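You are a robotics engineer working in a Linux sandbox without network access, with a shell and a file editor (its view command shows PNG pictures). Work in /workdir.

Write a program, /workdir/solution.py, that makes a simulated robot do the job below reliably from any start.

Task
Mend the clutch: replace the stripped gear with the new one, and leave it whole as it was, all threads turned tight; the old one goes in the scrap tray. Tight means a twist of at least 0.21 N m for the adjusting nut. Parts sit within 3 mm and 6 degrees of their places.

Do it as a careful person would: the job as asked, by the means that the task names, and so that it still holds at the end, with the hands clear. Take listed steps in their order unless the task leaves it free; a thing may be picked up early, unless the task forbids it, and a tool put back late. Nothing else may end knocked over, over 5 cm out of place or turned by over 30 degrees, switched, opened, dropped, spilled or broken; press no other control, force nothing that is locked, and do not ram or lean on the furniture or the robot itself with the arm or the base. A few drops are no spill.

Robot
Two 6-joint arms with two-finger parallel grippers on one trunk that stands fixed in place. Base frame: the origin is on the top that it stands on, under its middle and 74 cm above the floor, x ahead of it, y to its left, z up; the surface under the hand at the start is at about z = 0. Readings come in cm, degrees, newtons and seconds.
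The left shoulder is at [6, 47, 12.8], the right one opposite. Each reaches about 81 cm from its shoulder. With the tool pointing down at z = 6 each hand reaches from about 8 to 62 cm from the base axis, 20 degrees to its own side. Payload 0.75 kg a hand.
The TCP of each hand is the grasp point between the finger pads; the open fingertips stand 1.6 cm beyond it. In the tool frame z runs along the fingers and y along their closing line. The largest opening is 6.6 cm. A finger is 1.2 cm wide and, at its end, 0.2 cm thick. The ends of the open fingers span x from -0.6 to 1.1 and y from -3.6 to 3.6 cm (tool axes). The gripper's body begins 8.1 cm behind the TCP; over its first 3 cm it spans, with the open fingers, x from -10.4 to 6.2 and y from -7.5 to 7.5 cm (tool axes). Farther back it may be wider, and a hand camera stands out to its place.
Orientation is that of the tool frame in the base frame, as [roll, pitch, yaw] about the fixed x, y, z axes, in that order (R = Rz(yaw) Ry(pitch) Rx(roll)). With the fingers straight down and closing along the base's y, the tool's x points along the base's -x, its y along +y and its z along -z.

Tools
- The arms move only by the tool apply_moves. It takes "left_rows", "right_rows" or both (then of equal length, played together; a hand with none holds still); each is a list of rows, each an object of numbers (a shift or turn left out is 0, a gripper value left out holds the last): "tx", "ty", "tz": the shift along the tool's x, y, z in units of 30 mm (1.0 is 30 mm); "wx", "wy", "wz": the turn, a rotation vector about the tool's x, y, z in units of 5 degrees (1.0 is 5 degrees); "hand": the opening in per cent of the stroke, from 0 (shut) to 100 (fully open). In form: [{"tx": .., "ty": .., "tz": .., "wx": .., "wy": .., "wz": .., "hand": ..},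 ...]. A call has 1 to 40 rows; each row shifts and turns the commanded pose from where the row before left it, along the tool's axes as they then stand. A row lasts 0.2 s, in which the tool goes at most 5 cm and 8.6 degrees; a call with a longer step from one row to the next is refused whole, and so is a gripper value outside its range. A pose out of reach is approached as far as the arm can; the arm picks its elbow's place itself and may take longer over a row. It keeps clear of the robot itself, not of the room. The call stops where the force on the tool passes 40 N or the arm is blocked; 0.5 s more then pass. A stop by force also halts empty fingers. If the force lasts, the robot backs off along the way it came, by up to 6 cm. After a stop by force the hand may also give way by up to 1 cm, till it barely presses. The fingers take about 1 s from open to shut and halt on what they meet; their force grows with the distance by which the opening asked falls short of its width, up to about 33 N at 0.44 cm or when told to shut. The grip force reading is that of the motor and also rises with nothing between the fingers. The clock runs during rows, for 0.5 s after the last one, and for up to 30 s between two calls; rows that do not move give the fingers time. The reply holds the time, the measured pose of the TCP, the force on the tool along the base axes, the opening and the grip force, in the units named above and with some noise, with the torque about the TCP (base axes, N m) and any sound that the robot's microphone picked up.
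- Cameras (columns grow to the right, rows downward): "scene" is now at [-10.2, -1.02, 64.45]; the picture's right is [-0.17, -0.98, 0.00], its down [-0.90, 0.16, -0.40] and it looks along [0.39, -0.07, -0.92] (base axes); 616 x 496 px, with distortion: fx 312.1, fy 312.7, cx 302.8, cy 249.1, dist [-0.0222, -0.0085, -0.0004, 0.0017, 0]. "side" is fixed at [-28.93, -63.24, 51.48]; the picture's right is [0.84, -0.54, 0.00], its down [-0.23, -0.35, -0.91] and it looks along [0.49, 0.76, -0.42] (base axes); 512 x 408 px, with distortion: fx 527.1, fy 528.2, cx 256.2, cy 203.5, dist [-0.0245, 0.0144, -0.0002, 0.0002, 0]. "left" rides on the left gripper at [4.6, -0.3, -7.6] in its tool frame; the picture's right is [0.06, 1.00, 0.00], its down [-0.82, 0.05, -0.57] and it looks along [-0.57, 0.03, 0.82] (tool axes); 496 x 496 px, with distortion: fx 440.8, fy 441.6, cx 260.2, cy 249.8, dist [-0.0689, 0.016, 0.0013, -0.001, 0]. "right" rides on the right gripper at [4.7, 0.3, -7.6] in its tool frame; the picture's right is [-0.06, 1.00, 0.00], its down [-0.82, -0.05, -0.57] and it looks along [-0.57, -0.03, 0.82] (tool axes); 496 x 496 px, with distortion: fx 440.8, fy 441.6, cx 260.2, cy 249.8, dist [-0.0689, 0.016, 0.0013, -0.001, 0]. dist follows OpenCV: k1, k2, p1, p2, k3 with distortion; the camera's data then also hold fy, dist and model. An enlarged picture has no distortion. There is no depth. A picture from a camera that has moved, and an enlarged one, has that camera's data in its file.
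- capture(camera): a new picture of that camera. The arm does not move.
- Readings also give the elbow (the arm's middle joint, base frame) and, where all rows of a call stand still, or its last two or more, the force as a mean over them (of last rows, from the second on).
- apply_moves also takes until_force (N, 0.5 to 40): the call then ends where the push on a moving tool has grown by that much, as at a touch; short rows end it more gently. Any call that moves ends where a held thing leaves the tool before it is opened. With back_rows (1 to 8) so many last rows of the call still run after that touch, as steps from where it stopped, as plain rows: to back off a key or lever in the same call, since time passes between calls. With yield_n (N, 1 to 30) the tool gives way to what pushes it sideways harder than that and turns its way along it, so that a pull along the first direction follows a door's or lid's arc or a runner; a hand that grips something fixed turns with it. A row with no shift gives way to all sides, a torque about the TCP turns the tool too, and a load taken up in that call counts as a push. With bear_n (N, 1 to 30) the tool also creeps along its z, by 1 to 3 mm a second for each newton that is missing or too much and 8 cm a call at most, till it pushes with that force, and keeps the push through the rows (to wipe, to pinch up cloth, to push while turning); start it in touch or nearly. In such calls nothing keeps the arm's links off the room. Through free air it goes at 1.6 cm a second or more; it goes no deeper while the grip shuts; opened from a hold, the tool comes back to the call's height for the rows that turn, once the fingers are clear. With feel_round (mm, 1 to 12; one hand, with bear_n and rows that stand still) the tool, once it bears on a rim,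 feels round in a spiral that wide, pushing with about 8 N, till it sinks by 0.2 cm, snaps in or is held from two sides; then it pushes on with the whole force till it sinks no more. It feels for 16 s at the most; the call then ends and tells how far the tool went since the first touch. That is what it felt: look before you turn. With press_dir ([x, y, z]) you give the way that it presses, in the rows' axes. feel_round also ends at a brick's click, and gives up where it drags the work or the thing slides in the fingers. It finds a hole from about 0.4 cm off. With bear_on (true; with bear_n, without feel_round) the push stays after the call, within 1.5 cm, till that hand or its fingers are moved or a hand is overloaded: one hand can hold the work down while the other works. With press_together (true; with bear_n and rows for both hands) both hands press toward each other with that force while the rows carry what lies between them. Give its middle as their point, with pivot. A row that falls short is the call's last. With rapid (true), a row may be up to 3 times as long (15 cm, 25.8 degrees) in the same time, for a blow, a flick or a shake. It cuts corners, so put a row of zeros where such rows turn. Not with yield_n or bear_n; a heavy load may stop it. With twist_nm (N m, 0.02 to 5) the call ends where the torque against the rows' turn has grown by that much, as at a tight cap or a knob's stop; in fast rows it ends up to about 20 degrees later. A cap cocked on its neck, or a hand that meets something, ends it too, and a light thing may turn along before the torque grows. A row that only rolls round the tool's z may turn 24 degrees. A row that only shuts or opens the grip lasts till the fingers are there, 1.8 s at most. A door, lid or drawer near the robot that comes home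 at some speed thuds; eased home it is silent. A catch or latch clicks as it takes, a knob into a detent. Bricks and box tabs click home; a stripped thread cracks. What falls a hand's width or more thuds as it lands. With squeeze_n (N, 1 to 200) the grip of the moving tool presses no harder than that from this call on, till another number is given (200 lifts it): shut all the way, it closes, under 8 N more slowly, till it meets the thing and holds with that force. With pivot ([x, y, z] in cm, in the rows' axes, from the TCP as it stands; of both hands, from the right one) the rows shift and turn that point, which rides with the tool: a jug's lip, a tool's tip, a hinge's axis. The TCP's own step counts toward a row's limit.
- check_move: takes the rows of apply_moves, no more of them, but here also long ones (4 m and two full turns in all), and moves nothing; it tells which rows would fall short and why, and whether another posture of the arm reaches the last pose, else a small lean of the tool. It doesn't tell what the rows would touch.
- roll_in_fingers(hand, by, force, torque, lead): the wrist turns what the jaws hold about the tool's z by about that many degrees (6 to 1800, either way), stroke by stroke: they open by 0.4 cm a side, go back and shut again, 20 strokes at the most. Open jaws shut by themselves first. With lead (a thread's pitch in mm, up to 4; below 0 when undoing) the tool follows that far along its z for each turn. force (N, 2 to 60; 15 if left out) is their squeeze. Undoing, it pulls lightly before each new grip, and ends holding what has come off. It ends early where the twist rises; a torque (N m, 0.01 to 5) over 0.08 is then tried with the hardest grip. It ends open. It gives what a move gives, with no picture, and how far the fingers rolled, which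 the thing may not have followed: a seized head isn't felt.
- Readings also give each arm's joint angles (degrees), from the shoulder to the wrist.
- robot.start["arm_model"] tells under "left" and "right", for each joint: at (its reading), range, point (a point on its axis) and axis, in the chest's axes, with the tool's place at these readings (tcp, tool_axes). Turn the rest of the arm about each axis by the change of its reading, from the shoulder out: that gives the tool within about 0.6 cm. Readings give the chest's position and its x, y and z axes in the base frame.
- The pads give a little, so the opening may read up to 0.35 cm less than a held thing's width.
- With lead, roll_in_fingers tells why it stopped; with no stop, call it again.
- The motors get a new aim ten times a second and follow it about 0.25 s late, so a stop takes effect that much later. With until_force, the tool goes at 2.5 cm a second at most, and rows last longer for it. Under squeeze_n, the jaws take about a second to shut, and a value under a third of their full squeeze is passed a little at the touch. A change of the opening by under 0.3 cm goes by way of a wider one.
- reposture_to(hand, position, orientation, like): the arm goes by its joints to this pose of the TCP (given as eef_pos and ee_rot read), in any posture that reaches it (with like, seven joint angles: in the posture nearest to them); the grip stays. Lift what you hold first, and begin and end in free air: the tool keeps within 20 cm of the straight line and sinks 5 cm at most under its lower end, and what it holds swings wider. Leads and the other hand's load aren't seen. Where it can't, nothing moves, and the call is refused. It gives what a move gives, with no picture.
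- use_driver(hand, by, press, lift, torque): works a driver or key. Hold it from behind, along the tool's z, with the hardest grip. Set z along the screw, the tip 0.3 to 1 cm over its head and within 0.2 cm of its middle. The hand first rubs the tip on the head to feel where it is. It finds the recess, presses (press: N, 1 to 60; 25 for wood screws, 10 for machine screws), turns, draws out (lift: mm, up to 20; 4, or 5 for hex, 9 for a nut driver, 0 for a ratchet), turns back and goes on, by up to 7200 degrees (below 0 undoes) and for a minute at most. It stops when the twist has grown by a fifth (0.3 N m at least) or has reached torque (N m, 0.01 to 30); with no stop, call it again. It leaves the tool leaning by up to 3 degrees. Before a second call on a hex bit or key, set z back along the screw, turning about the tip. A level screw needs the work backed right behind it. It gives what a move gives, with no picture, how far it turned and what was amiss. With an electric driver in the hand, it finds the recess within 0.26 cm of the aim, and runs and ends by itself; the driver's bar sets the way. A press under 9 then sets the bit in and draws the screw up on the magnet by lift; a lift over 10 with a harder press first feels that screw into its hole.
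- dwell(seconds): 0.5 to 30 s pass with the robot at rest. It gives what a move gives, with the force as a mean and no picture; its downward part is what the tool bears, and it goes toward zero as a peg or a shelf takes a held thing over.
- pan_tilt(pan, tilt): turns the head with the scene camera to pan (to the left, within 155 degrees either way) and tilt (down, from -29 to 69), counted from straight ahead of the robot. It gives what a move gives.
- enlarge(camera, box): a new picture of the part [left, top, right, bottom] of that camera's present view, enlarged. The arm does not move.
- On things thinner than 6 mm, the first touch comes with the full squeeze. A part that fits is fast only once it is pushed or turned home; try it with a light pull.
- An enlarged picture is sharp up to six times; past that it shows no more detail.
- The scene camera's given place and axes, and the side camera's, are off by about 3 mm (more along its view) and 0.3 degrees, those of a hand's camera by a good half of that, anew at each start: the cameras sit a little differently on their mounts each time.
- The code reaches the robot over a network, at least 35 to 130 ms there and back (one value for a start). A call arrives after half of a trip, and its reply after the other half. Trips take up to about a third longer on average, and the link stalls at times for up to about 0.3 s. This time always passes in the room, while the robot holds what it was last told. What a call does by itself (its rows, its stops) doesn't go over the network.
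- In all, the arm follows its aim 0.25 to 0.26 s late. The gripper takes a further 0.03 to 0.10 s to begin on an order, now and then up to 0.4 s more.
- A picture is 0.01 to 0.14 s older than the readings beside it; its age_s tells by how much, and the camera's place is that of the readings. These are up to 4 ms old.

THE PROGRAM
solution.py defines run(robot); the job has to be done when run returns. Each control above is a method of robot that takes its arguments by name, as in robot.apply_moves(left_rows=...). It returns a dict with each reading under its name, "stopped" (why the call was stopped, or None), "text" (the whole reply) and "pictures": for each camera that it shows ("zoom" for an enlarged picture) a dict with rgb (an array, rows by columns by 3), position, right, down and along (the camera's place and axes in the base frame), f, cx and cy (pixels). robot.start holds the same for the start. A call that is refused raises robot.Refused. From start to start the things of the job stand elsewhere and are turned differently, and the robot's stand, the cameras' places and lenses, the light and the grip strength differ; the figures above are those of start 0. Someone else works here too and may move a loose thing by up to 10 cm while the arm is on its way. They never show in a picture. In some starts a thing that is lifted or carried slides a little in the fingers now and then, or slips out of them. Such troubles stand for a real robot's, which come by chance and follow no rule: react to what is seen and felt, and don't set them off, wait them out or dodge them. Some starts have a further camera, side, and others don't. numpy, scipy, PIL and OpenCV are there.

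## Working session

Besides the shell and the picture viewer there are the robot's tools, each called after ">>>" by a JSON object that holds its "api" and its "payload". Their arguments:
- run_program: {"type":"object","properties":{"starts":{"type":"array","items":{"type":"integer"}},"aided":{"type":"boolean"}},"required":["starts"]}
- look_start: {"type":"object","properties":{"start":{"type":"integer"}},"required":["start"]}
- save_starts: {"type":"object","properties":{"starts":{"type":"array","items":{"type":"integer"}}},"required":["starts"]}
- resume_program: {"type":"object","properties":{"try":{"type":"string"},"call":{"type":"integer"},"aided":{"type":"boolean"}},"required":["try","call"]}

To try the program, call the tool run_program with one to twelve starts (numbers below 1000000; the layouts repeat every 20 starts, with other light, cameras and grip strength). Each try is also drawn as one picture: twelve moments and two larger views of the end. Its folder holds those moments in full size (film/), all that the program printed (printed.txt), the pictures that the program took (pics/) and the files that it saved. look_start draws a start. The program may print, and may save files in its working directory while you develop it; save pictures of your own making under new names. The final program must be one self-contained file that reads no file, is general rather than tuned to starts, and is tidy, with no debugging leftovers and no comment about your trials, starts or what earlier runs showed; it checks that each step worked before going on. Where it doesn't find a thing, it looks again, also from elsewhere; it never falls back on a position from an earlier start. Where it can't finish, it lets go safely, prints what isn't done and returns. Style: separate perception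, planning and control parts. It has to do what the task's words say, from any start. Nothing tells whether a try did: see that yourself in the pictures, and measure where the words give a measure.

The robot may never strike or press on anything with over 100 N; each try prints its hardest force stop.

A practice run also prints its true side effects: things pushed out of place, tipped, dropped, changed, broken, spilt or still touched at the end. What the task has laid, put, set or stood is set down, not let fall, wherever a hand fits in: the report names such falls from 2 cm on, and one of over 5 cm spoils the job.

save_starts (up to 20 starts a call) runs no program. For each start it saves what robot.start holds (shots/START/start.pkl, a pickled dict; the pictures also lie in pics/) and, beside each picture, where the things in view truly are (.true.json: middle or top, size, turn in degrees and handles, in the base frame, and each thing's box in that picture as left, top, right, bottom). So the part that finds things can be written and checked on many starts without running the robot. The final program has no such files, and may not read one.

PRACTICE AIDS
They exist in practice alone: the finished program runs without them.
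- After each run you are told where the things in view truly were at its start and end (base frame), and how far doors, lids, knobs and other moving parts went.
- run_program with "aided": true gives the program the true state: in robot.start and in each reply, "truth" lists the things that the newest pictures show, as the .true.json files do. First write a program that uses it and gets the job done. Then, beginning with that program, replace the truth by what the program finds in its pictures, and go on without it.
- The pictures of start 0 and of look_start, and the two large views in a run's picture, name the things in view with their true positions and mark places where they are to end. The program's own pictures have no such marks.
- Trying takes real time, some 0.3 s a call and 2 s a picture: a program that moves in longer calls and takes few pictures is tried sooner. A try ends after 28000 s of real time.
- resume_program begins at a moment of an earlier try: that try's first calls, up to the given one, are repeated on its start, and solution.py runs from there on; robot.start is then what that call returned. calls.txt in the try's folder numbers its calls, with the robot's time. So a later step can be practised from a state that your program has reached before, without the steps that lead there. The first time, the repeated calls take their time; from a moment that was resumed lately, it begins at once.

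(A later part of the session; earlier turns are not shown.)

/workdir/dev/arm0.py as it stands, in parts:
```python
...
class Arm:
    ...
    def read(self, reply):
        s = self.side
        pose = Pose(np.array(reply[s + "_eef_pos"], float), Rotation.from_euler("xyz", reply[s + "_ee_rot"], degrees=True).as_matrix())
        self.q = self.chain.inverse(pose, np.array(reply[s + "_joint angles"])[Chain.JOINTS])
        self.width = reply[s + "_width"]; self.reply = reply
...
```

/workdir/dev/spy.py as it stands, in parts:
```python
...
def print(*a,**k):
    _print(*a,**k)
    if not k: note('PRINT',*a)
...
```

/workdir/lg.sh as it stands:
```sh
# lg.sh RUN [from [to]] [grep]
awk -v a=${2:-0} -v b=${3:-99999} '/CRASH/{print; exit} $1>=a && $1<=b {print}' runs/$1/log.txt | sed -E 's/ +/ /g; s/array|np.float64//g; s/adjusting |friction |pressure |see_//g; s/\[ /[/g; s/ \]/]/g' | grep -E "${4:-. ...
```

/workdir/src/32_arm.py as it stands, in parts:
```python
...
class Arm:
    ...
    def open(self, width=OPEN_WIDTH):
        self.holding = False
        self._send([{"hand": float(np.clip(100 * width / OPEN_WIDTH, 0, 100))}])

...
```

>>> {"api": "run_program", "payload": {"starts": [101,112,113,114,115,116,117,118,119,120,121,122]}}

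```text
start 101: the program ran to its end; ended at 1136 s after 638 calls; force stops 0; side effects: none; picture: runs/036_start101/film.png
truly, at the start (base frame, cm): new gear middle [24.0, 22.2, 2.4], turned -90.0 degrees; friction disc middle [19.5, -3.0, 7.6], turned -90.0 degrees; pressure plate middle [19.5, -3.0, 8.5], turned -90.0 degrees; clutch spring middle [19.5, -3.0, 10.1], turned -90.0 degrees; adjusting nut middle [19.5, -3.0, 11.8], turned -90.0 degrees; stripped gear middle [19.5, -3.0, 6.7], turned -90.0 degrees; scrap tray top [15.7, -25.7, 0.4], turned -71.0 degrees; clutch leaflet middle [47.3, -4.4, 13.3], turned -90.0 degrees; peg board middle [19.5, 18.0, 1.1], turned -90.0 degrees; gearbox stand middle [19.5, -3.0, 6.1], turned -90.0 degrees; scrap tray middle [15.7, -25.7, 1.4], turned -71.0 degrees
truly, at the end (base frame, cm): new gear middle [19.6, -2.1, 6.7], turned -91.0 degrees; friction disc middle [19.6, -2.1, 7.6], turned -89.0 degrees; pressure plate middle [19.6, -2.1, 8.5], turned -89.0 degrees; clutch spring middle [19.6, -2.2, 10.1], turned -89.0 degrees; adjusting nut middle [19.6, -2.1, 11.8], turned 130.0 degrees; stripped gear middle [15.2, -25.7, 1.1], turned -86.0 degrees; scrap tray top [15.7, -25.7, 0.4], turned -71.0 degrees; scrap tray middle [15.7, -25.7, 1.4], turned -71.0 degrees; peg board middle [19.5, 18.0, 1.1], turned -90.0 degrees
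The clutch is mended, its nut is tight and the stripped gear is in the tray.

start 112: the program ran to its end; ended at 1175 s after 657 calls; force stops 0; side effects: none; picture: runs/036_start112/film.png
truly, at the start (base frame, cm): new gear middle [31.3, 11.2, 1.5], turned 36.0 degrees; friction disc middle [24.5, 7.0, 7.6], turned -90.0 degrees; pressure plate middle [24.5, 7.0, 8.5], turned -90.0 degrees; clutch spring middle [24.5, 7.0, 10.1], turned -90.0 degrees; adjusting nut middle [24.5, 7.0, 11.8], turned -90.0 degrees; stripped gear middle [24.5, 7.0, 6.7], turned -90.0 degrees; scrap tray top [25.5, -18.3, 0.4], turned -97.0 degrees; clutch leaflet middle [49.4, 5.2, 13.3], turned -91.0 degrees; peg board middle [28.4, 27.0, 1.1], turned -91.0 degrees; gearbox stand middle [24.5, 7.0, 6.1], turned -90.0 degrees; scrap tray middle [25.5, -18.3, 1.4], turned -97.0 degrees
truly, at the end (base frame, cm): new gear middle [24.5, 7.0, 6.7], turned -24.0 degrees; friction disc middle [24.4, 7.0, 7.6], turned -90.0 degrees; pressure plate middle [24.5, 7.0, 8.5], turned -90.0 degrees; clutch spring middle [24.5, 7.0, 10.1], turned -91.0 degrees; adjusting nut middle [24.5, 7.0, 11.8], turned -18.0 degrees; stripped gear middle [25.5, -17.8, 1.1], turned -75.0 degrees; scrap tray top [25.5, -18.2, 0.4], turned -97.0 degrees; peg board middle [28.4, 27.0, 1.1], turned -91.0 degrees; scrap tray middle [25.5, -18.2, 1.4], turned -97.0 degrees; gearbox stand middle [24.5, 7.0, 6.1], turned -90.0 degrees
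stripped gear: the right hand cannot reach [25.  7. 13.]
The clutch is mended, its nut is tight and the stripped gear is in the tray.

start 113: the program ran to its end; ended at 1088 s after 604 calls; force stops 0; side effects: none; picture: runs/036_start113/film.png
truly, at the start (base frame, cm): new gear middle [16.2, 3.4, 2.1], turned 73.0 degrees; friction disc middle [19.5, -3.0, 7.6], turned -90.0 degrees; pressure plate middle [19.5, -3.0, 8.5], turned -90.0 degrees; clutch spring middle [19.5, -3.0, 10.1], turned -90.0 degrees; adjusting nut middle [19.5, -3.0, 11.8], turned -90.0 degrees; stripped gear middle [19.5, -3.0, 6.7], turned -90.0 degrees; scrap tray top [18.6, -23.0, 0.4], turned -86.0 degrees; clutch leaflet middle [45.3, 0.7, 13.3], turned -93.0 degrees; gearbox stand middle [19.5, -3.0, 6.1], turned -90.0 degrees; scrap tray middle [18.6, -23.0, 1.4], turned -86.0 degrees; peg board middle [20.4, 18.8, 1.1], turned -92.0 degrees
truly, at the end (base frame, cm): new gear middle [19.5, -3.0, 6.7], turned -2.0 degrees; friction disc middle [19.5, -3.0, 7.6], turned -90.0 degrees; pressure plate middle [19.5, -3.0, 8.5], turned -91.0 degrees; clutch spring middle [19.5, -3.1, 10.1], turned -91.0 degrees; adjusting nut middle [19.5, -3.0, 11.8], turned -138.0 degrees; stripped gear middle [18.1, -22.9, 1.1], turned -90.0 degrees; scrap tray top [18.6, -23.0, 0.4], turned -86.0 degrees; scrap tray middle [18.6, -23.0, 1.4], turned -86.0 degrees; peg board middle [20.4, 18.8, 1.1], turned -92.0 degrees
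The clutch is mended, its nut is tight and the stripped gear is in the tray.

start 114: the program ran to its end; ended at 1079 s after 603 calls; force stops 0; side effects: none; picture: runs/036_start114/film.png
truly, at the start (base frame, cm): new gear middle [31.3, 8.0, 1.5], turned 97.0 degrees; friction disc middle [24.5, 7.0, 7.6], turned -90.0 degrees; pressure plate middle [24.5, 7.0, 8.5], turned -90.0 degrees; clutch spring middle [24.5, 7.0, 10.1], turned -90.0 degrees; adjusting nut middle [24.5, 7.0, 11.8], turned -90.0 degrees; stripped gear middle [24.5, 7.0, 6.7], turned -90.0 degrees; scrap tray top [22.2, -12.5, 0.4], turned -53.0 degrees; scrap tray middle [22.2, -12.5, 1.4], turned -53.0 degrees; gearbox stand middle [24.5, 7.0, 6.1], turned -90.0 degrees; clutch leaflet middle [50.3, 17.8, 13.3], turned -88.0 degrees; peg board middle [26.4, 28.3, 1.1], turned -80.0 degrees
truly, at the end (base frame, cm): new gear middle [24.4, 7.1, 6.7], turned 140.0 degrees; friction disc middle [24.5, 7.1, 7.6], turned -91.0 degrees; pressure plate middle [24.4, 7.1, 8.5], turned -92.0 degrees; clutch spring middle [24.5, 7.0, 10.1], turned -92.0 degrees; adjusting nut middle [24.4, 7.1, 11.8], turned 164.0 degrees; stripped gear middle [22.3, -12.1, 1.1], turned -46.0 degrees; scrap tray top [22.2, -11.9, 0.4], turned -53.0 degrees; peg board middle [26.4, 28.3, 1.1], turned -80.0 degrees; clutch leaflet middle [50.3, 17.8, 13.3], turned -88.0 degrees; scrap tray middle [22.2, -11.9, 1.4], turned -53.0 degrees; gearbox stand middle [24.4, 7.1, 6.1], turned -91.0 degrees
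stripped gear: the right hand cannot reach [25.  7. 13.]
The clutch is mended, its nut is tight and the stripped gear is in the tray.

start 115: the program ran to its end; ended at 1116 s after 632 calls; force stops 0; side effects: none; picture: runs/036_start115/film.png
truly, at the start (base frame, cm): new gear middle [19.0, 27.2, 2.4], turned -90.0 degrees; friction disc middle [14.5, 2.0, 7.6], turned -90.0 degrees; pressure plate middle [14.5, 2.0, 8.5], turned -90.0 degrees; clutch spring middle [14.5, 2.0, 10.1], turned -90.0 degrees; adjusting nut middle [14.5, 2.0, 11.8], turned -90.0 degrees; stripped gear middle [14.5, 2.0, 6.7], turned -90.0 degrees; scrap tray top [15.1, -21.5, 0.4], turned -99.0 degrees; clutch leaflet middle [39.9, -1.8, 13.3], turned -92.0 degrees; gearbox stand middle [14.5, 2.0, 6.1], turned -90.0 degrees; peg board middle [14.5, 23.0, 1.1], turned -90.0 degrees; scrap tray middle [15.1, -21.5, 1.4], turned -99.0 degrees
truly, at the end (base frame, cm): new gear middle [15.4, 3.0, 6.7], turned -88.0 degrees; friction disc middle [15.4, 3.0, 7.6], turned -82.0 degrees; pressure plate middle [15.4, 3.0, 8.5], turned -77.0 degrees; clutch spring middle [15.5, 3.0, 10.1], turned -81.0 degrees; adjusting nut middle [15.4, 3.0, 11.8], turned 96.0 degrees; stripped gear middle [14.7, -21.4, 1.1], turned -85.0 degrees; scrap tray top [15.1, -21.5, 0.4], turned -99.0 degrees; peg board middle [14.5, 22.9, 1.1], turned -90.0 degrees; scrap tray middle [15.1, -21.5, 1.4], turned -99.0 degrees
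The clutch is mended, its nut is tight and the stripped gear is in the tray.

start 116: the program ran to its end; ended at 1162 s after 648 calls; force stops 0; side effects: none; picture: runs/036_start116/film.png
truly, at the start (base frame, cm): new gear middle [38.2, 24.3, 0.7], turned -11.0 degrees; friction disc middle [24.5, -3.0, 7.6], turned -90.0 degrees; pressure plate middle [24.5, -3.0, 8.5], turned -90.0 degrees; clutch spring middle [24.5, -3.0, 10.1], turned -90.0 degrees; adjusting nut middle [24.5, -3.0, 11.8], turned -90.0 degrees; stripped gear middle [24.5, -3.0, 6.7], turned -90.0 degrees; scrap tray top [21.8, -23.0, 0.4], turned -89.0 degrees; clutch leaflet middle [49.7, -3.9, 13.3], turned -93.0 degrees; gearbox stand middle [24.5, -3.0, 6.1], turned -90.0 degrees; peg board middle [24.5, 18.0, 1.1], turned -90.0 degrees; scrap tray middle [21.8, -23.0, 1.4], turned -89.0 degrees
truly, at the end (base frame, cm): new gear middle [24.6, -3.1, 6.7], turned -11.0 degrees; friction disc middle [24.7, -3.0, 7.6], turned -91.0 degrees; pressure plate middle [24.6, -3.0, 8.5], turned -91.0 degrees; clutch spring middle [24.5, -3.0, 10.1], turned -92.0 degrees; adjusting nut middle [24.6, -3.0, 11.8], turned -40.0 degrees; stripped gear middle [21.9, -22.8, 1.1], turned -90.0 degrees; scrap tray top [21.8, -23.0, 0.4], turned -89.0 degrees; scrap tray middle [21.8, -23.0, 1.4], turned -89.0 degrees; peg board middle [24.5, 18.0, 1.1], turned -90.0 degrees
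The clutch is mended, its nut is tight and the stripped gear is in the tray.

start 117: the program ran to its end; ended at 1988 s after 1147 calls; force stops 0; side effects: none; picture: runs/036_start117/film.png
truly, at the start (base frame, cm): new gear middle [15.1, 12.4, 2.1], turned 30.0 degrees; friction disc middle [14.5, 7.0, 7.6], turned -90.0 degrees; pressure plate middle [14.5, 7.0, 8.5], turned -90.0 degrees; clutch spring middle [14.5, 7.0, 10.1], turned -90.0 degrees; adjusting nut middle [14.5, 7.0, 11.8], turned -90.0 degrees; stripped gear middle [14.5, 7.0, 6.7], turned -90.0 degrees; scrap tray top [13.5, -13.7, 0.4], turned -94.0 degrees; clutch leaflet middle [40.1, 10.9, 13.3], turned -93.0 degrees; gearbox stand middle [14.5, 7.0, 6.1], turned -90.0 degrees; peg board middle [17.0, 28.3, 1.1], turned -100.0 degrees; scrap tray middle [13.5, -13.7, 1.4], turned -94.0 degrees
truly, at the end (base frame, cm): new gear middle [14.4, 7.2, 6.7], turned -16.0 degrees; friction disc middle [14.4, 7.2, 7.6], turned -19.0 degrees; pressure plate middle [14.4, 7.2, 8.5], turned -102.0 degrees; clutch spring middle [14.4, 7.3, 10.1], turned -121.0 degrees; adjusting nut middle [14.4, 7.2, 11.8], turned 68.0 degrees; stripped gear middle [14.2, -13.5, 1.1], turned -90.0 degrees; scrap tray top [13.5, -13.7, 0.4], turned -94.0 degrees; peg board middle [17.0, 28.3, 1.1], turned -100.0 degrees; clutch leaflet middle [40.1, 10.9, 13.3], turned -93.0 degrees; scrap tray middle [13.5, -13.7, 1.4], turned -94.0 degrees
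adjusting nut: it has not come off its thread
adjusting nut: it has not come off its thread
new gear: the fingers did not get round it
adjusting nut: the fingers did not get round it
adjusting nut: the fingers did not get round it
The clutch is mended, its nut is tight and the stripped gear is in the tray.

start 118: the program ran to its end; ended at 1136 s after 613 calls; force stops 0; side effects: none; picture: runs/036_start118/film.png
truly, at the start (base frame, cm): new gear middle [14.5, 13.4, 2.1], turned 56.0 degrees; friction disc middle [14.5, 7.0, 7.6], turned -90.0 degrees; pressure plate middle [14.5, 7.0, 8.5], turned -90.0 degrees; clutch spring middle [14.5, 7.0, 10.1], turned -90.0 degrees; adjusting nut middle [14.5, 7.0, 11.8], turned -90.0 degrees; stripped gear middle [14.5, 7.0, 6.7], turned -90.0 degrees; scrap tray top [21.4, -16.0, 0.4], turned -97.0 degrees; clutch leaflet middle [40.2, 8.5, 13.3], turned -87.0 degrees; scrap tray middle [21.4, -16.0, 1.4], turned -97.0 degrees; peg board middle [14.5, 28.0, 1.1], turned -90.0 degrees; gearbox stand middle [14.5, 7.0, 6.1], turned -90.0 degrees
truly, at the end (base frame, cm): new gear middle [14.5, 7.0, 6.7], turned -5.0 degrees; friction disc middle [14.5, 7.1, 7.6], turned -106.0 degrees; pressure plate middle [14.5, 7.0, 8.5], turned -81.0 degrees; clutch spring middle [14.5, 7.1, 10.1], turned -62.0 degrees; adjusting nut middle [14.5, 7.0, 11.8], turned 162.0 degrees; stripped gear middle [21.1, -16.0, 1.1], turned -83.0 degrees; scrap tray top [21.4, -16.0, 0.4], turned -97.0 degrees; peg board middle [14.5, 28.0, 1.1], turned -90.0 degrees; scrap tray middle [21.4, -16.0, 1.4], turned -97.0 degrees; clutch leaflet middle [40.2, 8.5, 13.3], turned -87.0 degrees
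The clutch is mended, its nut is tight and the stripped gear is in the tray.

start 119: the program ran to its end; ended at 1080 s after 603 calls; force stops 0; side effects: none; picture: runs/036_start119/film.png
truly, at the start (base frame, cm): new gear middle [11.4, 13.0, 2.1], turned 0.0 degrees; friction disc middle [14.5, 7.0, 7.6], turned -90.0 degrees; pressure plate middle [14.5, 7.0, 8.5], turned -90.0 degrees; clutch spring middle [14.5, 7.0, 10.1], turned -90.0 degrees; adjusting nut middle [14.5, 7.0, 11.8], turned -90.0 degrees; stripped gear middle [14.5, 7.0, 6.7], turned -90.0 degrees; scrap tray top [17.4, -16.6, 0.4], turned -95.0 degrees; clutch leaflet middle [41.8, 6.7, 13.3], turned -90.0 degrees; scrap tray middle [17.4, -16.6, 1.4], turned -95.0 degrees; peg board middle [14.6, 27.9, 1.1], turned -85.0 degrees; gearbox stand middle [14.5, 7.0, 6.1], turned -90.0 degrees
truly, at the end (base frame, cm): new gear middle [14.5, 7.0, 6.7], turned -76.0 degrees; friction disc middle [14.5, 7.0, 7.6], turned -90.0 degrees; pressure plate middle [14.5, 7.0, 8.5], turned -91.0 degrees; clutch spring middle [14.5, 7.0, 10.1], turned -91.0 degrees; adjusting nut middle [14.5, 7.0, 11.8], turned 166.0 degrees; stripped gear middle [18.0, -16.2, 1.1], turned -90.0 degrees; scrap tray top [17.4, -16.6, 0.4], turned -95.0 degrees; peg board middle [14.6, 27.9, 1.1], turned -85.0 degrees; scrap tray middle [17.4, -16.6, 1.4], turned -95.0 degrees; clutch leaflet middle [41.8, 6.7, 13.3], turned -90.0 degrees
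The clutch is mended, its nut is tight and the stripped gear is in the tray.

start 120: the program ran to its end; ended at 1130 s after 625 calls; force stops 0; side effects: none; picture: runs/036_start120/film.png
truly, at the start (base frame, cm): new gear middle [23.1, 5.1, 0.7], turned -68.0 degrees; friction disc middle [14.5, 7.0, 7.6], turned -90.0 degrees; pressure plate middle [14.5, 7.0, 8.5], turned -90.0 degrees; clutch spring middle [14.5, 7.0, 10.1], turned -90.0 degrees; adjusting nut middle [14.5, 7.0, 11.8], turned -90.0 degrees; stripped gear middle [14.5, 7.0, 6.7], turned -90.0 degrees; scrap tray top [18.7, -18.3, 0.4], turned -112.0 degrees; clutch leaflet middle [40.0, 8.9, 13.3], turned -89.0 degrees; peg board middle [18.8, 29.9, 1.1], turned -93.0 degrees; gearbox stand middle [14.5, 7.0, 6.1], turned -90.0 degrees; scrap tray middle [18.7, -18.3, 1.4], turned -112.0 degrees
truly, at the end (base frame, cm): new gear middle [14.5, 7.4, 6.7], turned -68.0 degrees; friction disc middle [14.4, 7.4, 7.6], turned 151.0 degrees; pressure plate middle [14.5, 7.4, 8.5], turned -89.0 degrees; clutch spring middle [14.5, 7.3, 10.1], turned -114.0 degrees; adjusting nut middle [14.5, 7.4, 11.8], turned 149.0 degrees; stripped gear middle [18.2, -18.6, 1.1], turned -90.0 degrees; scrap tray top [18.7, -18.3, 0.4], turned -112.0 degrees; peg board middle [18.8, 29.9, 1.1], turned -93.0 degrees; scrap tray middle [18.7, -18.3, 1.4], turned -112.0 degrees; clutch leaflet middle [40.0, 8.9, 13.3], turned -89.0 degrees
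The clutch is mended, its nut is tight and the stripped gear is in the tray.

start 121: the program ran to its end; ended at 1103 s after 632 calls; force stops 0; side effects: none; picture: runs/036_start121/film.png
truly, at the start (base frame, cm): new gear middle [24.0, 22.2, 2.4], turned -90.0 degrees; friction disc middle [19.5, -3.0, 7.6], turned -90.0 degrees; pressure plate middle [19.5, -3.0, 8.5], turned -90.0 degrees; clutch spring middle [19.5, -3.0, 10.1], turned -90.0 degrees; adjusting nut middle [19.5, -3.0, 11.8], turned -90.0 degrees; stripped gear middle [19.5, -3.0, 6.7], turned -90.0 degrees; scrap tray top [15.7, -25.7, 0.4], turned -71.0 degrees; clutch leaflet middle [47.3, -4.4, 13.3], turned -90.0 degrees; gearbox stand middle [19.5, -3.0, 6.1], turned -90.0 degrees; scrap tray middle [15.7, -25.7, 1.4], turned -71.0 degrees; peg board middle [19.5, 18.0, 1.1], turned -90.0 degrees
truly, at the end (base frame, cm): new gear middle [19.5, -3.1, 6.7], turned -89.0 degrees; friction disc middle [19.5, -3.1, 7.6], turned 178.0 degrees; pressure plate middle [19.5, -3.1, 8.5], turned -92.0 degrees; clutch spring middle [19.6, -3.1, 10.1], turned -90.0 degrees; adjusting nut middle [19.5, -3.1, 11.8], turned 150.0 degrees; stripped gear middle [15.7, -25.5, 1.1], turned -90.0 degrees; scrap tray top [15.7, -25.7, 0.4], turned -71.0 degrees; scrap tray middle [15.7, -25.7, 1.4], turned -71.0 degrees; peg board middle [19.5, 18.0, 1.1], turned -90.0 degrees; clutch leaflet middle [47.3, -4.4, 13.3], turned -90.0 degrees
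The clutch is mended, its nut is tight and the stripped gear is in the tray.

start 122: the program ran to its end; ended at 1098 s after 609 calls; force stops 0; side effects: none; picture: runs/036_start122/film.png
truly, at the start (base frame, cm): new gear middle [18.4, 13.0, 2.1], turned -120.0 degrees; friction disc middle [14.5, 7.0, 7.6], turned -90.0 degrees; pressure plate middle [14.5, 7.0, 8.5], turned -90.0 degrees; clutch spring middle [14.5, 7.0, 10.1], turned -90.0 degrees; adjusting nut middle [14.5, 7.0, 11.8], turned -90.0 degrees; stripped gear middle [14.5, 7.0, 6.7], turned -90.0 degrees; scrap tray top [14.1, -14.8, 0.4], turned -120.0 degrees; clutch leaflet middle [39.5, -1.2, 13.3], turned -86.0 degrees; gearbox stand middle [14.5, 7.0, 6.1], turned -90.0 degrees; scrap tray middle [14.1, -14.8, 1.4], turned -120.0 degrees; peg board middle [14.9, 29.9, 1.1], turned -87.0 degrees
truly, at the end (base frame, cm): new gear middle [14.4, 7.1, 6.7], turned -137.0 degrees; friction disc middle [14.4, 7.1, 7.6], turned -92.0 degrees; pressure plate middle [14.4, 7.1, 8.5], turned -93.0 degrees; clutch spring middle [14.3, 7.1, 10.1], turned -77.0 degrees; adjusting nut middle [14.4, 7.2, 11.8], turned -32.0 degrees; stripped gear middle [13.4, -14.8, 1.1], turned -91.0 degrees; scrap tray top [14.1, -14.8, 0.4], turned -120.0 degrees; peg board middle [14.9, 29.9, 1.1], turned -87.0 degrees; scrap tray middle [14.1, -14.8, 1.4], turned -120.0 degrees
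The clutch is mended, its nut is tight and the stripped gear is in the tray.
```

```bash
cd /workdir; sh lg.sh 036_start117 0 200 'cal|SQUINT|nut|shut|roll -180' | cut -c1-115 | head -90
```

```text
 8 21 cal 4 True [1.09 0.52 0.44 -7.16 2.24 0.72 -0.52 0.83 0.12 -0.06 0.12 0.05]
 10 27 cal 4 True [0.83 0.7 -0.06 -7.22 2.23 0.36 -0.79 0.73 0.03 -0.06 0.12 0.05]
 12 32 cal 4 True [0.88 0.61 -0.01 -7.21 2.31 0.47 -0.74 0.76 -0. -0.06 0.12 0.05]
 14 36 cal 4 True [0.81 0.64 -0.05 -7.12 2.38 0.39 -0.79 0.77 -0.03 -0.06 0.12 0.05]
 17 51 cal 4 True [1.24 0.48 0.19 -3.08 0.26 -1.47 0.08 -0.26 -0.01 0.2 -0.01 -0.11]
 19 56 cal 4 True [1.73 0.93 -0.45 -2.84 0.32 -0.95 0.45 -0. -0.02 0.2 -0.01 -0.11]
 21 62 cal 4 True [1.54 0.92 -0.46 -2.85 0.34 -1.12 0.35 -0.01 -0.03 0.2 -0.01 -0.11]
 23 65 cal 4 True [1.56 0.91 -0.66 -2.79 0.64 -1.15 0.37 0.01 -0.16 0.2 -0.01 -0.11]
 34 84 TAKE nut
 36 91 see on_shaft nut [14.45 7.04 11.1] lean [0.01 0.] moved [0.01 -0.03 -0.] None
 40 97 see nut nut [14.51 7.06 11.08] lean [0.01 0.01] moved [0.06 -0. -0.02] None
 43 101 see nut nut [14.46 6.97 11.09] lean [0.01 0.01] moved [0.02 -0.1 -0.01] None
 43 101 SQUINT 0.05
 46 104 see nut nut [14.52 7.05 11.09] lean [0. -0.01] moved [0.08 -0.01 -0.01] None
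 51 112 shut [14.38 7.03 13.13] lean [0.05 -0.23] q6 -30 F [-1.3 0.9 0.1] Tz 0.04 w 2.61 33.0
 52 115 roll -180 [14.35 6.92 13.18] lean [0.03 -0.52] q6 150 F [-1. -3. 0.] Tz -0.01 w 2.61
 55 119 see nut nut [14.49 7.04 11.14] lean [-0. -0.] moved [-0.01 0.04 -0.01] None
 59 125 shut [14.39 7.04 13.07] lean [-0.05 -0.52] q6 -30 F [0.5 -2.9 0.5] Tz 0.0 w 2.61 33.2
 60 128 roll -180 [14.35 6.93 13.12] lean [0.18 -0.69] q6 150 F [0. -3.7 0.1] Tz -0.02 w 2.61
 63 132 see nut nut [14.5 7.06 11.2] lean [0.01 -0.01] moved [0.03 0.06 -0.01] None
 69 140 shut [14.41 7.06 13.31] lean [-0.13 -0.35] q6 -30 F [-1. 3.2 -0.1] Tz 0.03 w 2.61 33.3
 70 144 roll -180 [14.35 6.9 13.34] lean [-0.15 -0.65] q6 149 F [-0.1 -4.1 -0.3] Tz -0.02 w 2.61
 73 147 see nut nut [14.5 7.04 11.25] lean [-0. 0.01] moved [0.01 0.03 -0.] None
 76 152 shut [14.4 7.06 13.29] lean [-0.34 -0.41] q6 -30 F [0. -3.4 0.3] Tz -0.03 w 2.59 33.3
 77 155 roll -180 [14.35 6.89 13.36] lean [-0.16 -0.78] q6 150 F [0.2 -5.9 0.1] Tz -0.03 w 2.59
 80 159 see nut nut [14.52 7.02 11.31] lean [-0. -0.] moved [0.04 0.03 -0.01] None
 83 163 shut [14.39 7.1 13.2] lean [-0.4 -0.61] q6 -30 F [-0.2 -2.7 1.8] Tz -0.05 w 2.59 32.1
 84 167 roll -180 [14.33 6.9 13.22] lean [-0.17 -1.09] q6 150 F [-1.3 -3.9 0.] Tz -0.01 w 2.59
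 87 170 see nut nut [14.5 7.02 11.37] lean [-0. 0.01] moved [0. 0.05 -0.] None
 93 179 shut [14.4 7.04 13.45] lean [-0.32 -0.29] q6 -30 F [0.1 -2.5 -0.4] Tz -0.07 w 2.61 33.5
 94 183 roll -180 [14.37 6.92 13.5] lean [-0.33 -0.59] q6 149 F [-0.5 -4.1 2.1] Tz -0.05 w 2.59
 97 186 see nut nut [14.51 7.03 11.43] lean [-0. 0.01] moved [0.03 0.06 -0.] None
 99 189 shut [14.4 7.01 13.34] lean [-0.35 -0.54] q6 -29 F [0.2 -2.6 0.] Tz -0.01 w 2.59 33.1
 100 193 roll -180 [14.39 6.96 13.38] lean [-0.2 -0.67] q6 150 F [-0.9 -1.9 0.8] Tz -0.05 w 2.59
 103 197 see nut nut [14.49 7.03 11.48] lean [0. 0.01] moved [0. 0.05 -0.] None
 106 201 shut [14.39 7.06 13.34] lean [-0.54 -0.78] q6 -30 F [-1.2 -3. 0.2] Tz -0.02 w 2.59 33.4
 107 204 roll -180 [14.38 6.95 13.38] lean [-0.34 -1.04] q6 150 F [-0.4 -3.8 -0.4] Tz -0.03 w 2.59
 110 208 see nut nut [14.49 7.02 11.54] lean [-0.01 0.] moved [0.02 0.04 -0.01] None
 117 219 shut [14.41 6.99 13.53] lean [-0.44 -0.36] q6 -30 F [-0.5 -3.3 0.3] Tz -0.03 w 2.61 32.4
 118 222 roll -180 [14.39 6.96 13.58] lean [-0.3 -0.49] q6 149 F [-0.7 -5.2 1.9] Tz -0.05 w 2.61
 121 225 see nut nut [14.51 7.03 11.6] lean [-0. 0.] moved [0.04 0.06 -0.] None
 125 231 shut [14.41 6.97 13.64] lean [-0.57 -0.42] q6 -31 F [0. -3.9 -0.2] Tz -0.01 w 2.61 33.0
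 126 234 roll -180 [14.41 6.96 13.69] lean [-0.36 -0.36] q6 149 F [0.5 -2.4 3.4] Tz -0.01 w 2.61
 129 238 see nut nut [14.52 7.04 11.66] lean [-0. -0.] moved [0.02 0.06 -0.] None
 136 248 shut [14.41 7.01 13.65] lean [-0.18 -0.23] q6 -30 F [0.3 -4.1 1.] Tz -0.03 w 2.61 32.9
 137 251 roll -180 [14.39 6.98 13.7] lean [-0.16 -0.44] q6 149 F [1.6 -0.8 0.4] Tz -0.05 w 2.59
 140 255 see nut nut [14.5 7. 11.72] lean [-0. 0.] moved [0. 0.01 -0.] None
 144 261 shut [14.38 6.95 13.57] lean [-0.52 -0.67] q6 -30 F [-0.4 -3.4 -0.6] Tz 0.0 w 2.59 32.9
 145 264 roll -180 [14.4 6.98 13.63] lean [-0.36 -0.5] q6 150 F [-0.2 -2.5 1.] Tz -0.01 w 2.59
 148 268 see nut nut [14.49 7.03 11.77] lean [-0. -0.] moved [0.01 0.08 -0.01] None
 155 278 shut [14.37 6.96 13.76] lean [-0.17 -0.24] q6 -30 F [0. -3.9 0.9] Tz 0.0 w 2.61 33.0
 156 281 roll -180 [14.37 6.98 13.79] lean [-0.18 -0.23] q6 150 F [0.5 -1.6 -0.4] Tz 0.02 w 2.61
 159 285 see nut nut [14.51 7.03 11.83] lean [-0.01 0.01] moved [0.04 0.05 -0.01] None
 167 296 shut [14.42 6.93 13.89] lean [-0.08 -0.27] q6 -30 F [-2.2 2. -0.3] Tz -0.02 w 2.61 32.9
 168 299 roll -180 [14.42 6.96 13.91] lean [-0.15 -0.13] q6 150 F [0.6 -3.1 0.7] Tz -0.02 w 2.61
 171 303 see nut nut [14.55 7.06 11.88] lean [0.01 -0.01] moved [0.05 0.09 -0.01] None
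 175 309 shut [14.45 7.05 13.82] lean [-0.57 -0.23] q6 -30 F [-1.1 0.5 0.9] Tz 0.03 w 2.61 32.7
 176 312 roll -180 [14.39 6.97 13.85] lean [-0.77 -0.47] q6 150 F [-0.5 -3.6 0.3] Tz 0.02 w 2.61
 179 316 see nut nut [14.51 7.03 11.71] lean [0.52 0.23] moved [-0.03 0.01 -0.23] None
 183 322 shut [14.46 7.03 13.69] lean [-1.07 -0.68] q6 -31 F [-0.5 -2.2 0.6] Tz -0.02 w 2.61 32.8
 184 325 roll -180 [14.47 6.98 13.73] lean [-0.93 -0.8] q6 149 F [0.4 -2.7 -0.8] Tz -0.01 w 2.61
 187 329 see nut nut [14.54 7.01 11.77] lean [0. -0.] moved [0.06 0.03 -0.] None
 189 332 shut [14.41 6.92 13.83] lean [-0.05 -0.16] q6 -30 F [-0.4 -2.9 2.7] Tz 0.0 w 2.64 33.4
 190 335 roll -180 [14.43 6.98 13.86] lean [-0.22 0.02] q6 149 F [-1. -1.9 2.8] Tz -0.04 w 2.64
 193 339 see nut nut [14.53 7.02 11.82] lean [0.01 -0.] moved [0. 0.06 -0.01] None
 196 343 shut [14.43 7.01 13.62] lean [-0.3 -0.31] q6 -30 F [-0.1 -4.2 0.9] Tz -0.01 w 2.62 32.9
 197 346 roll -180 [14.39 6.98 13.66] lean [-0.31 -0.29] q6 150 F [0.5 -4.8 -0.3] Tz -0.03 w 2.62
 200 350 see nut nut [14.53 7.08 11.87] lean [0. -0.01] moved [0.02 0.11 -0.01] None
```

```bash
cd /workdir && for s in 112 114; do n=$(grep "TAKE stripped" runs/036_start$s/log.txt | head -1 | awk '{print $1}'); sh lg.sh 036_start$s $n $((n+36)) | cut -c1-140; sh lg.sh 036_start$s 0 14 cal | tail -1; done
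```

```text
 270 492 spot disc 1.63 [17.66 -4. 0.] None
 270 492 loose disc [17.66 -4. 0.] axis [-0. -0. 1.] None
 270 492 TAKE stripped gear
 274 510 stand (([24.31, 7.26, 0.]), (-1.0)) None
 274 510 see on_shaft stripped gear [24.3 7.26 6.] lean [0. -0.02] moved [-0.01 0. 0.] None
 277 516 see approach stripped gear [24.27 7.31 6.] lean [0. -0.] moved [-0.04 0.06 0.] None
 285 530 shut [24.54 7.23 7.88] lean [0.16 0.08] q6 85 F [3.4 11.8 4.6] Tz -0.02 w 5.61 32.8
 286 532 touch [24.57 7.21 9.18] lean [0.06 -0.42] q6 85 F [-3.3 -8.8 -2.8] Tz -0.01 w 5.61 miss [0.03 -0.02 -0.4]
 287 534 touch [24.56 7.21 10.8] lean [0.17 -0.16] q6 85 F [3.9 10.5 1.2] Tz -0.01 w 5.61 miss [0.02 -0.01 -0.47]
 287 534 PRINT stripped gear: the right hand cannot reach [25. 7. 13.]
 288 536 wait -0.04 5.61
 288 536 TAKE stripped gear
 288 536 SCRAP stripped gear
 289 536 see held stripped gear [24.21 7.3 8.95] lean [0.08 0.08] moved [-0.04 0.01 -0.] None
 295 547 see held stripped gear [25.13 -17.55 1.93] lean [-0.08 -0.16] moved [0.02 -0.01 -0.] None
 298 551 touch [25.3 -17.75 2.31] lean [0.47 0.2] q6 55 F [-2.5 -3.7 -2.] Tz -0.03 w 5.61 miss [-0.02 -0.01 0.18]
 304 558 spot stripped gear 1.81 [25.02 -17.74 0.4] None
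 304 558 loose stripped gear [25.02 -17.74 0.4] axis [-0. 0. 1.] None
 306 566 TAKE new gear
 12 33 cal 5 True [-1.75 -0.24 0.29 4.42 -0.5 0.15 -0.87 0.09 0.12 -0.01 0.01 -0.2]
 241 439 spot disc 1.76 [9.63 15.46 0.] None
 241 439 loose disc [9.63 15.46 0.01] axis [-0. 0. 1.] None
 241 439 TAKE stripped gear
 244 455 stand (([24.43, 7.3 , 0.]), (-1.2)) None
 244 455 see on_shaft stripped gear [24.42 7.31 6.] lean [-0. -0.01] moved [-0.01 0.01 0.] None
 247 461 see approach stripped gear [24.45 7.36 6.01] lean [-0.01 0.01] moved [0.03 0.05 0.01] None
 254 473 shut [24.6 7.16 7.64] lean [0.76 -0.78] q6 112 F [3.3 9.9 0.5] Tz 0.0 w 5.69 32.8
 255 476 touch [24.63 7.12 9.17] lean [0.91 -0.92] q6 112 F [2.2 8.6 2.2] Tz 0.04 w 5.69 miss [0.03 -0.03 -0.23]
 256 478 touch [24.58 7.14 10.33] lean [0.6 -1.72] q6 112 F [3.2 8.8 1.3] Tz 0.02 w 5.69 miss [-0.02 -0.02 -0.83]
 256 478 PRINT stripped gear: the right hand cannot reach [25. 7. 13.]
 257 479 wait -0.01 5.69
 257 479 TAKE stripped gear
 257 479 SCRAP stripped gear
 258 479 see held stripped gear [24.45 7.35 8.77] lean [-0.17 0.19] moved [0.02 0.02 0.32] None
 264 490 see held stripped gear [21.91 -12.23 1.93] lean [-0.12 -0.12] moved [0.02 -0. 0.] None
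 267 494 touch [22.31 -12.16 2.05] lean [1.65 -0.37] q6 62 F [1.7 3. 2.2] Tz 0.0 w 5.69 miss [0.09 0.09 0.24]
 273 502 spot stripped gear 1.76 [22.14 -11.89 0.4] None
 273 502 loose stripped gear [22.14 -11.89 0.4] axis [-0. -0. 1.] None
 275 510 TAKE new gear
 12 33 cal 5 True [-0.46 -0.24 0.45 0.64 -2.12 3.05 -1.06 0.3 0.01 -0.05 0.14 0.16]
```

```bash
cd /workdir && cat > dev/g1.py <<'EOF'
import glob,re,sys
for f in sorted(glob.glob('runs/'+sys.argv[1]+'/log.txt')):
    L=open(f).read().split('\n'); out=[]; on=False; hz=[]
    for l in L:
        if 'UNSCREW' in l: on=True; zs=[]; hz=[]
        elif on and 'see_nut' in l and '[' in l: zs.append(float(re.search(r'\[([^]]*)\]',l).group(1).split()[2]))
        elif on and (' shut ' in l or 'roll -180' in l): hz.append(float(re.search(r'\[([^]]*)\]',l).group(1).split()[2]))
        elif on and ('PARK' in l or 'PRINT' in l or 'MOUNT' in l):
            on=False; print(f[5:-8],len(zs)-2,'%.2f'%(sum(zs[:3])/3),' '.join('%.2f'%z for z in zs[13:]),'| rise %.2f'%(hz[-1]-hz[-2]))
EOF
python3 dev/g1.py '03[1246]*'
```

```text
031_start42 13 11.11 11.84 11.90 | rise 0.10
031_start907 14 11.10 11.80 11.86 11.92 | rise 0.02
031_start909 14 11.10 11.78 11.84 11.89 | rise 0.01
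031_start913 15 11.10 11.77 11.83 11.88 11.94 | rise 0.12
031_start918 15 11.10 11.76 11.82 11.88 11.93 | rise 0.03
031_start920 14 11.10 11.82 11.88 11.94 | rise 0.00
031_start922 14 11.10 11.80 11.86 11.92 | rise 0.07
031_start925 15 11.10 11.76 11.82 11.88 11.93 | rise 0.10
031_start940 14 11.10 11.81 11.87 11.93 | rise 0.04
031_start949 14 11.10 11.77 11.83 11.89 | rise -0.02
031_start953 14 11.10 11.77 11.83 11.89 | rise -0.05
031_start954 15 11.10 11.77 11.83 11.89 11.94 | rise 0.04
032_start20 14 11.10 11.79 11.85 11.91 | rise 0.01
032_start21 15 11.10 11.77 11.83 11.89 11.94 | rise 0.02
032_start47 14 11.10 11.78 11.84 11.90 | rise 0.01
032_start49 14 11.10 11.78 11.84 11.90 | rise 0.04
032_start50 14 11.10 11.78 11.84 11.90 | rise 0.09
032_start51 14 11.10 11.78 11.84 11.90 | rise 0.03
032_start52 14 11.10 11.79 11.85 11.91 | rise 0.05
032_start918 15 11.10 11.76 11.82 11.88 11.93 | rise 0.04
034_start100 14 11.10 11.81 11.87 11.93 | rise -0.01
034_start101 14 11.11 11.81 11.87 11.93 | rise 0.04
034_start102 14 11.10 11.79 11.85 11.91 | rise 0.03
034_start103 14 11.10 11.79 11.85 11.91 | rise -0.05
034_start104 14 11.10 11.77 11.83 11.89 | rise 0.03
034_start105 14 11.10 11.78 11.84 11.90 | rise -0.02
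034_start106 15 11.10 11.77 11.83 11.89 11.94 | rise 0.03
034_start107 14 11.10 11.81 11.88 11.94 | rise 0.04
034_start108 15 11.10 11.76 11.82 11.88 11.94 | rise 0.09
034_start109 14 11.10 11.77 11.83 11.89 | rise 0.06
034_start110 15 11.10 11.76 11.83 11.88 11.94 | rise 0.13
034_start111 14 11.10 11.78 11.84 11.90 | rise 0.01
036_start101 13 11.10 11.76 11.82 | rise 0.29
036_start112 17 11.10 11.75 11.81 11.87 11.77 11.83 11.89 | rise 0.03
036_start113 15 11.10 11.76 11.82 11.88 11.94 | rise 0.00
036_start114 14 11.10 11.78 11.84 11.89 | rise 0.03
036_start115 15 11.09 11.73 11.79 11.84 11.89 | rise 0.01
036_start116 15 11.09 11.77 11.83 11.88 11.94 | rise 0.24
036_start117 24 11.09 11.72 11.77 11.83 11.88 11.71 11.77 11.82 11.87 11.74 11.80 11.85 11.72 11.78 | rise 0.01
036_start117 24 11.69 11.73 11.78 11.84 11.71 11.77 11.83 11.88 11.73 11.78 11.84 11.89 11.73 11.79 | rise 0.07
036_start117 15 11.70 11.73 11.79 11.84 11.89 | rise 0.06
036_start118 14 11.10 11.77 11.83 11.89 | rise 0.01
036_start119 15 11.09 11.73 11.79 11.84 11.90 | rise 0.03
036_start120 14 11.10 11.82 11.88 11.94 | rise 0.11
036_start121 14 11.10 11.78 11.84 11.90 | rise -0.01
036_start122 14 11.10 11.81 11.88 11.93 | rise 0.12
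```

```bash
cd /workdir && grep -n "PRINT" runs/036_start117/log.txt; n=$(grep "new gear: the fingers" runs/036_start117/log.txt | head -1 | awk '{print $1}'); sh lg.sh 036_start117 $((n-16)) $((n+18)) | cut -c1-140; echo; n=$(grep "nut: the fingers" runs/036_start117/log.txt | head -1 | awk '{print $1}'); sh lg.sh 036_start117 $((n-16)) $((n+50)) | cut -c1-140
```

```text
128: 239   416 PRINT adjusting nut: it has not come off its thread
238: 444   747 PRINT adjusting nut: it has not come off its thread
378: 713  1242 PRINT new gear: the fingers did not get round it
449: 888  1557 PRINT adjusting nut: the fingers did not get round it
456: 907  1594 PRINT adjusting nut: the fingers did not get round it
619:1147  1988 PRINT The clutch is mended, its nut is tight and the stripped gear is in the tray.
 697 1201 spot stripped gear 1.74 [13.56 -13.61 0.4] None
 697 1201 loose stripped gear [13.56 -13.61 0.41] axis [-0. -0. 1.] None
 699 1209 TAKE new gear
 702 1218 spot new gear 1.98 [15.08 12.36 1.4] None
 702 1218 loose new gear [15.08 12.36 1.4] axis [-0. -0. 1.] None
 705 1228 see approach new gear [15.07 12.32 1.39] lean [0.02 -0.05] moved [-0.01 -0.03 -0.01] None
 713 1242 settle 5 [-0.19 0.29 -0.53]
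 713 1242 PRINT new gear: the fingers did not get round it
 714 1243 wait -0.01 6.6
 717 1247 TAKE new gear
 720 1255 spot new gear 1.99 [15.14 12.28 1.4] None
 720 1255 loose new gear [15.14 12.28 1.4] axis [0. -0. 1.] None
 723 1264 see approach new gear [15.11 12.29 1.39] lean [0.01 0.02] moved [-0.03 0.01 -0.01] None
 729 1273 shut [15.53 12.64 3.24] lean [-6.76 -7.75] q6 109 F [1.5 -4.5 -0.2] Tz 0.0 w 5.65 33.3
 730 1275 touch [15.65 12.56 5.52] lean [-5.95 -9.04] q6 110 F [-0.3 1. 0.] Tz 0.0 w 5.65 miss [0.12 -0.08 0.78]
 730 1275 MOUNT new gear

 874 1530 spot nut 1.91 [23.2 7.41 0.] None
 874 1530 loose nut [23.2 7.41 -0.] axis [0. -0. 1.] None
 877 1539 see approach nut [23.21 7.28 -0.] lean [0.01 -0.] moved [0. -0.13 -0.] None
 888 1557 settle 5 [-0.02 -0.12 0.4]
 888 1557 PRINT nut: the fingers did not get round it
 889 1558 wait -0.02 4.2
 892 1563 TAKE nut
 895 1570 spot nut 1.89 [23.22 7.39 0.] None
 895 1570 loose nut [23.22 7.39 -0.] axis [0. -0. 1.] None
 898 1580 see approach nut [23.19 7.26 -0.] lean [0.01 0.01] moved [-0.03 -0.12 -0.] None
 907 1594 settle 5 [-0.08 0.18 -0.43]
 907 1594 PRINT nut: the fingers did not get round it
 908 1596 wait -0.05 4.2
 911 1600 TAKE nut
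 914 1608 spot nut 1.90 [23.22 7.38 -0.] None
 914 1608 loose nut [23.22 7.38 -0.] axis [0. -0. 1.] None
 917 1617 see approach nut [23.18 7.25 -0.] lean [0.01 0.] moved [-0.04 -0.12 -0.] None
 925 1630 settle 5 [-0.09 0.16 -0.22]
 926 1632 shut [23.46 7.34 2.19] lean [0.14 -1.2] q6 113 F [-1.5 1.4 0.1] Tz 0.0 w 2.68 33.0
 927 1634 touch [23.67 7.13 4.31] lean [0.88 -2.07] q6 113 F [1.5 -3.9 -0.2] Tz -0.03 w 2.68 miss [0.21 -0.21 0.62]
 927 1634 MOUNT nut
 930 1640 see held nut [11.55 6.59 14.65] lean [-1.39 -1.8] moved [0.09 0.08 -0.21] None
 933 1644 see held nut [14.29 6.81 13.3] lean [-0.37 -0.24] moved [0.01 -0. -0.01] None
```

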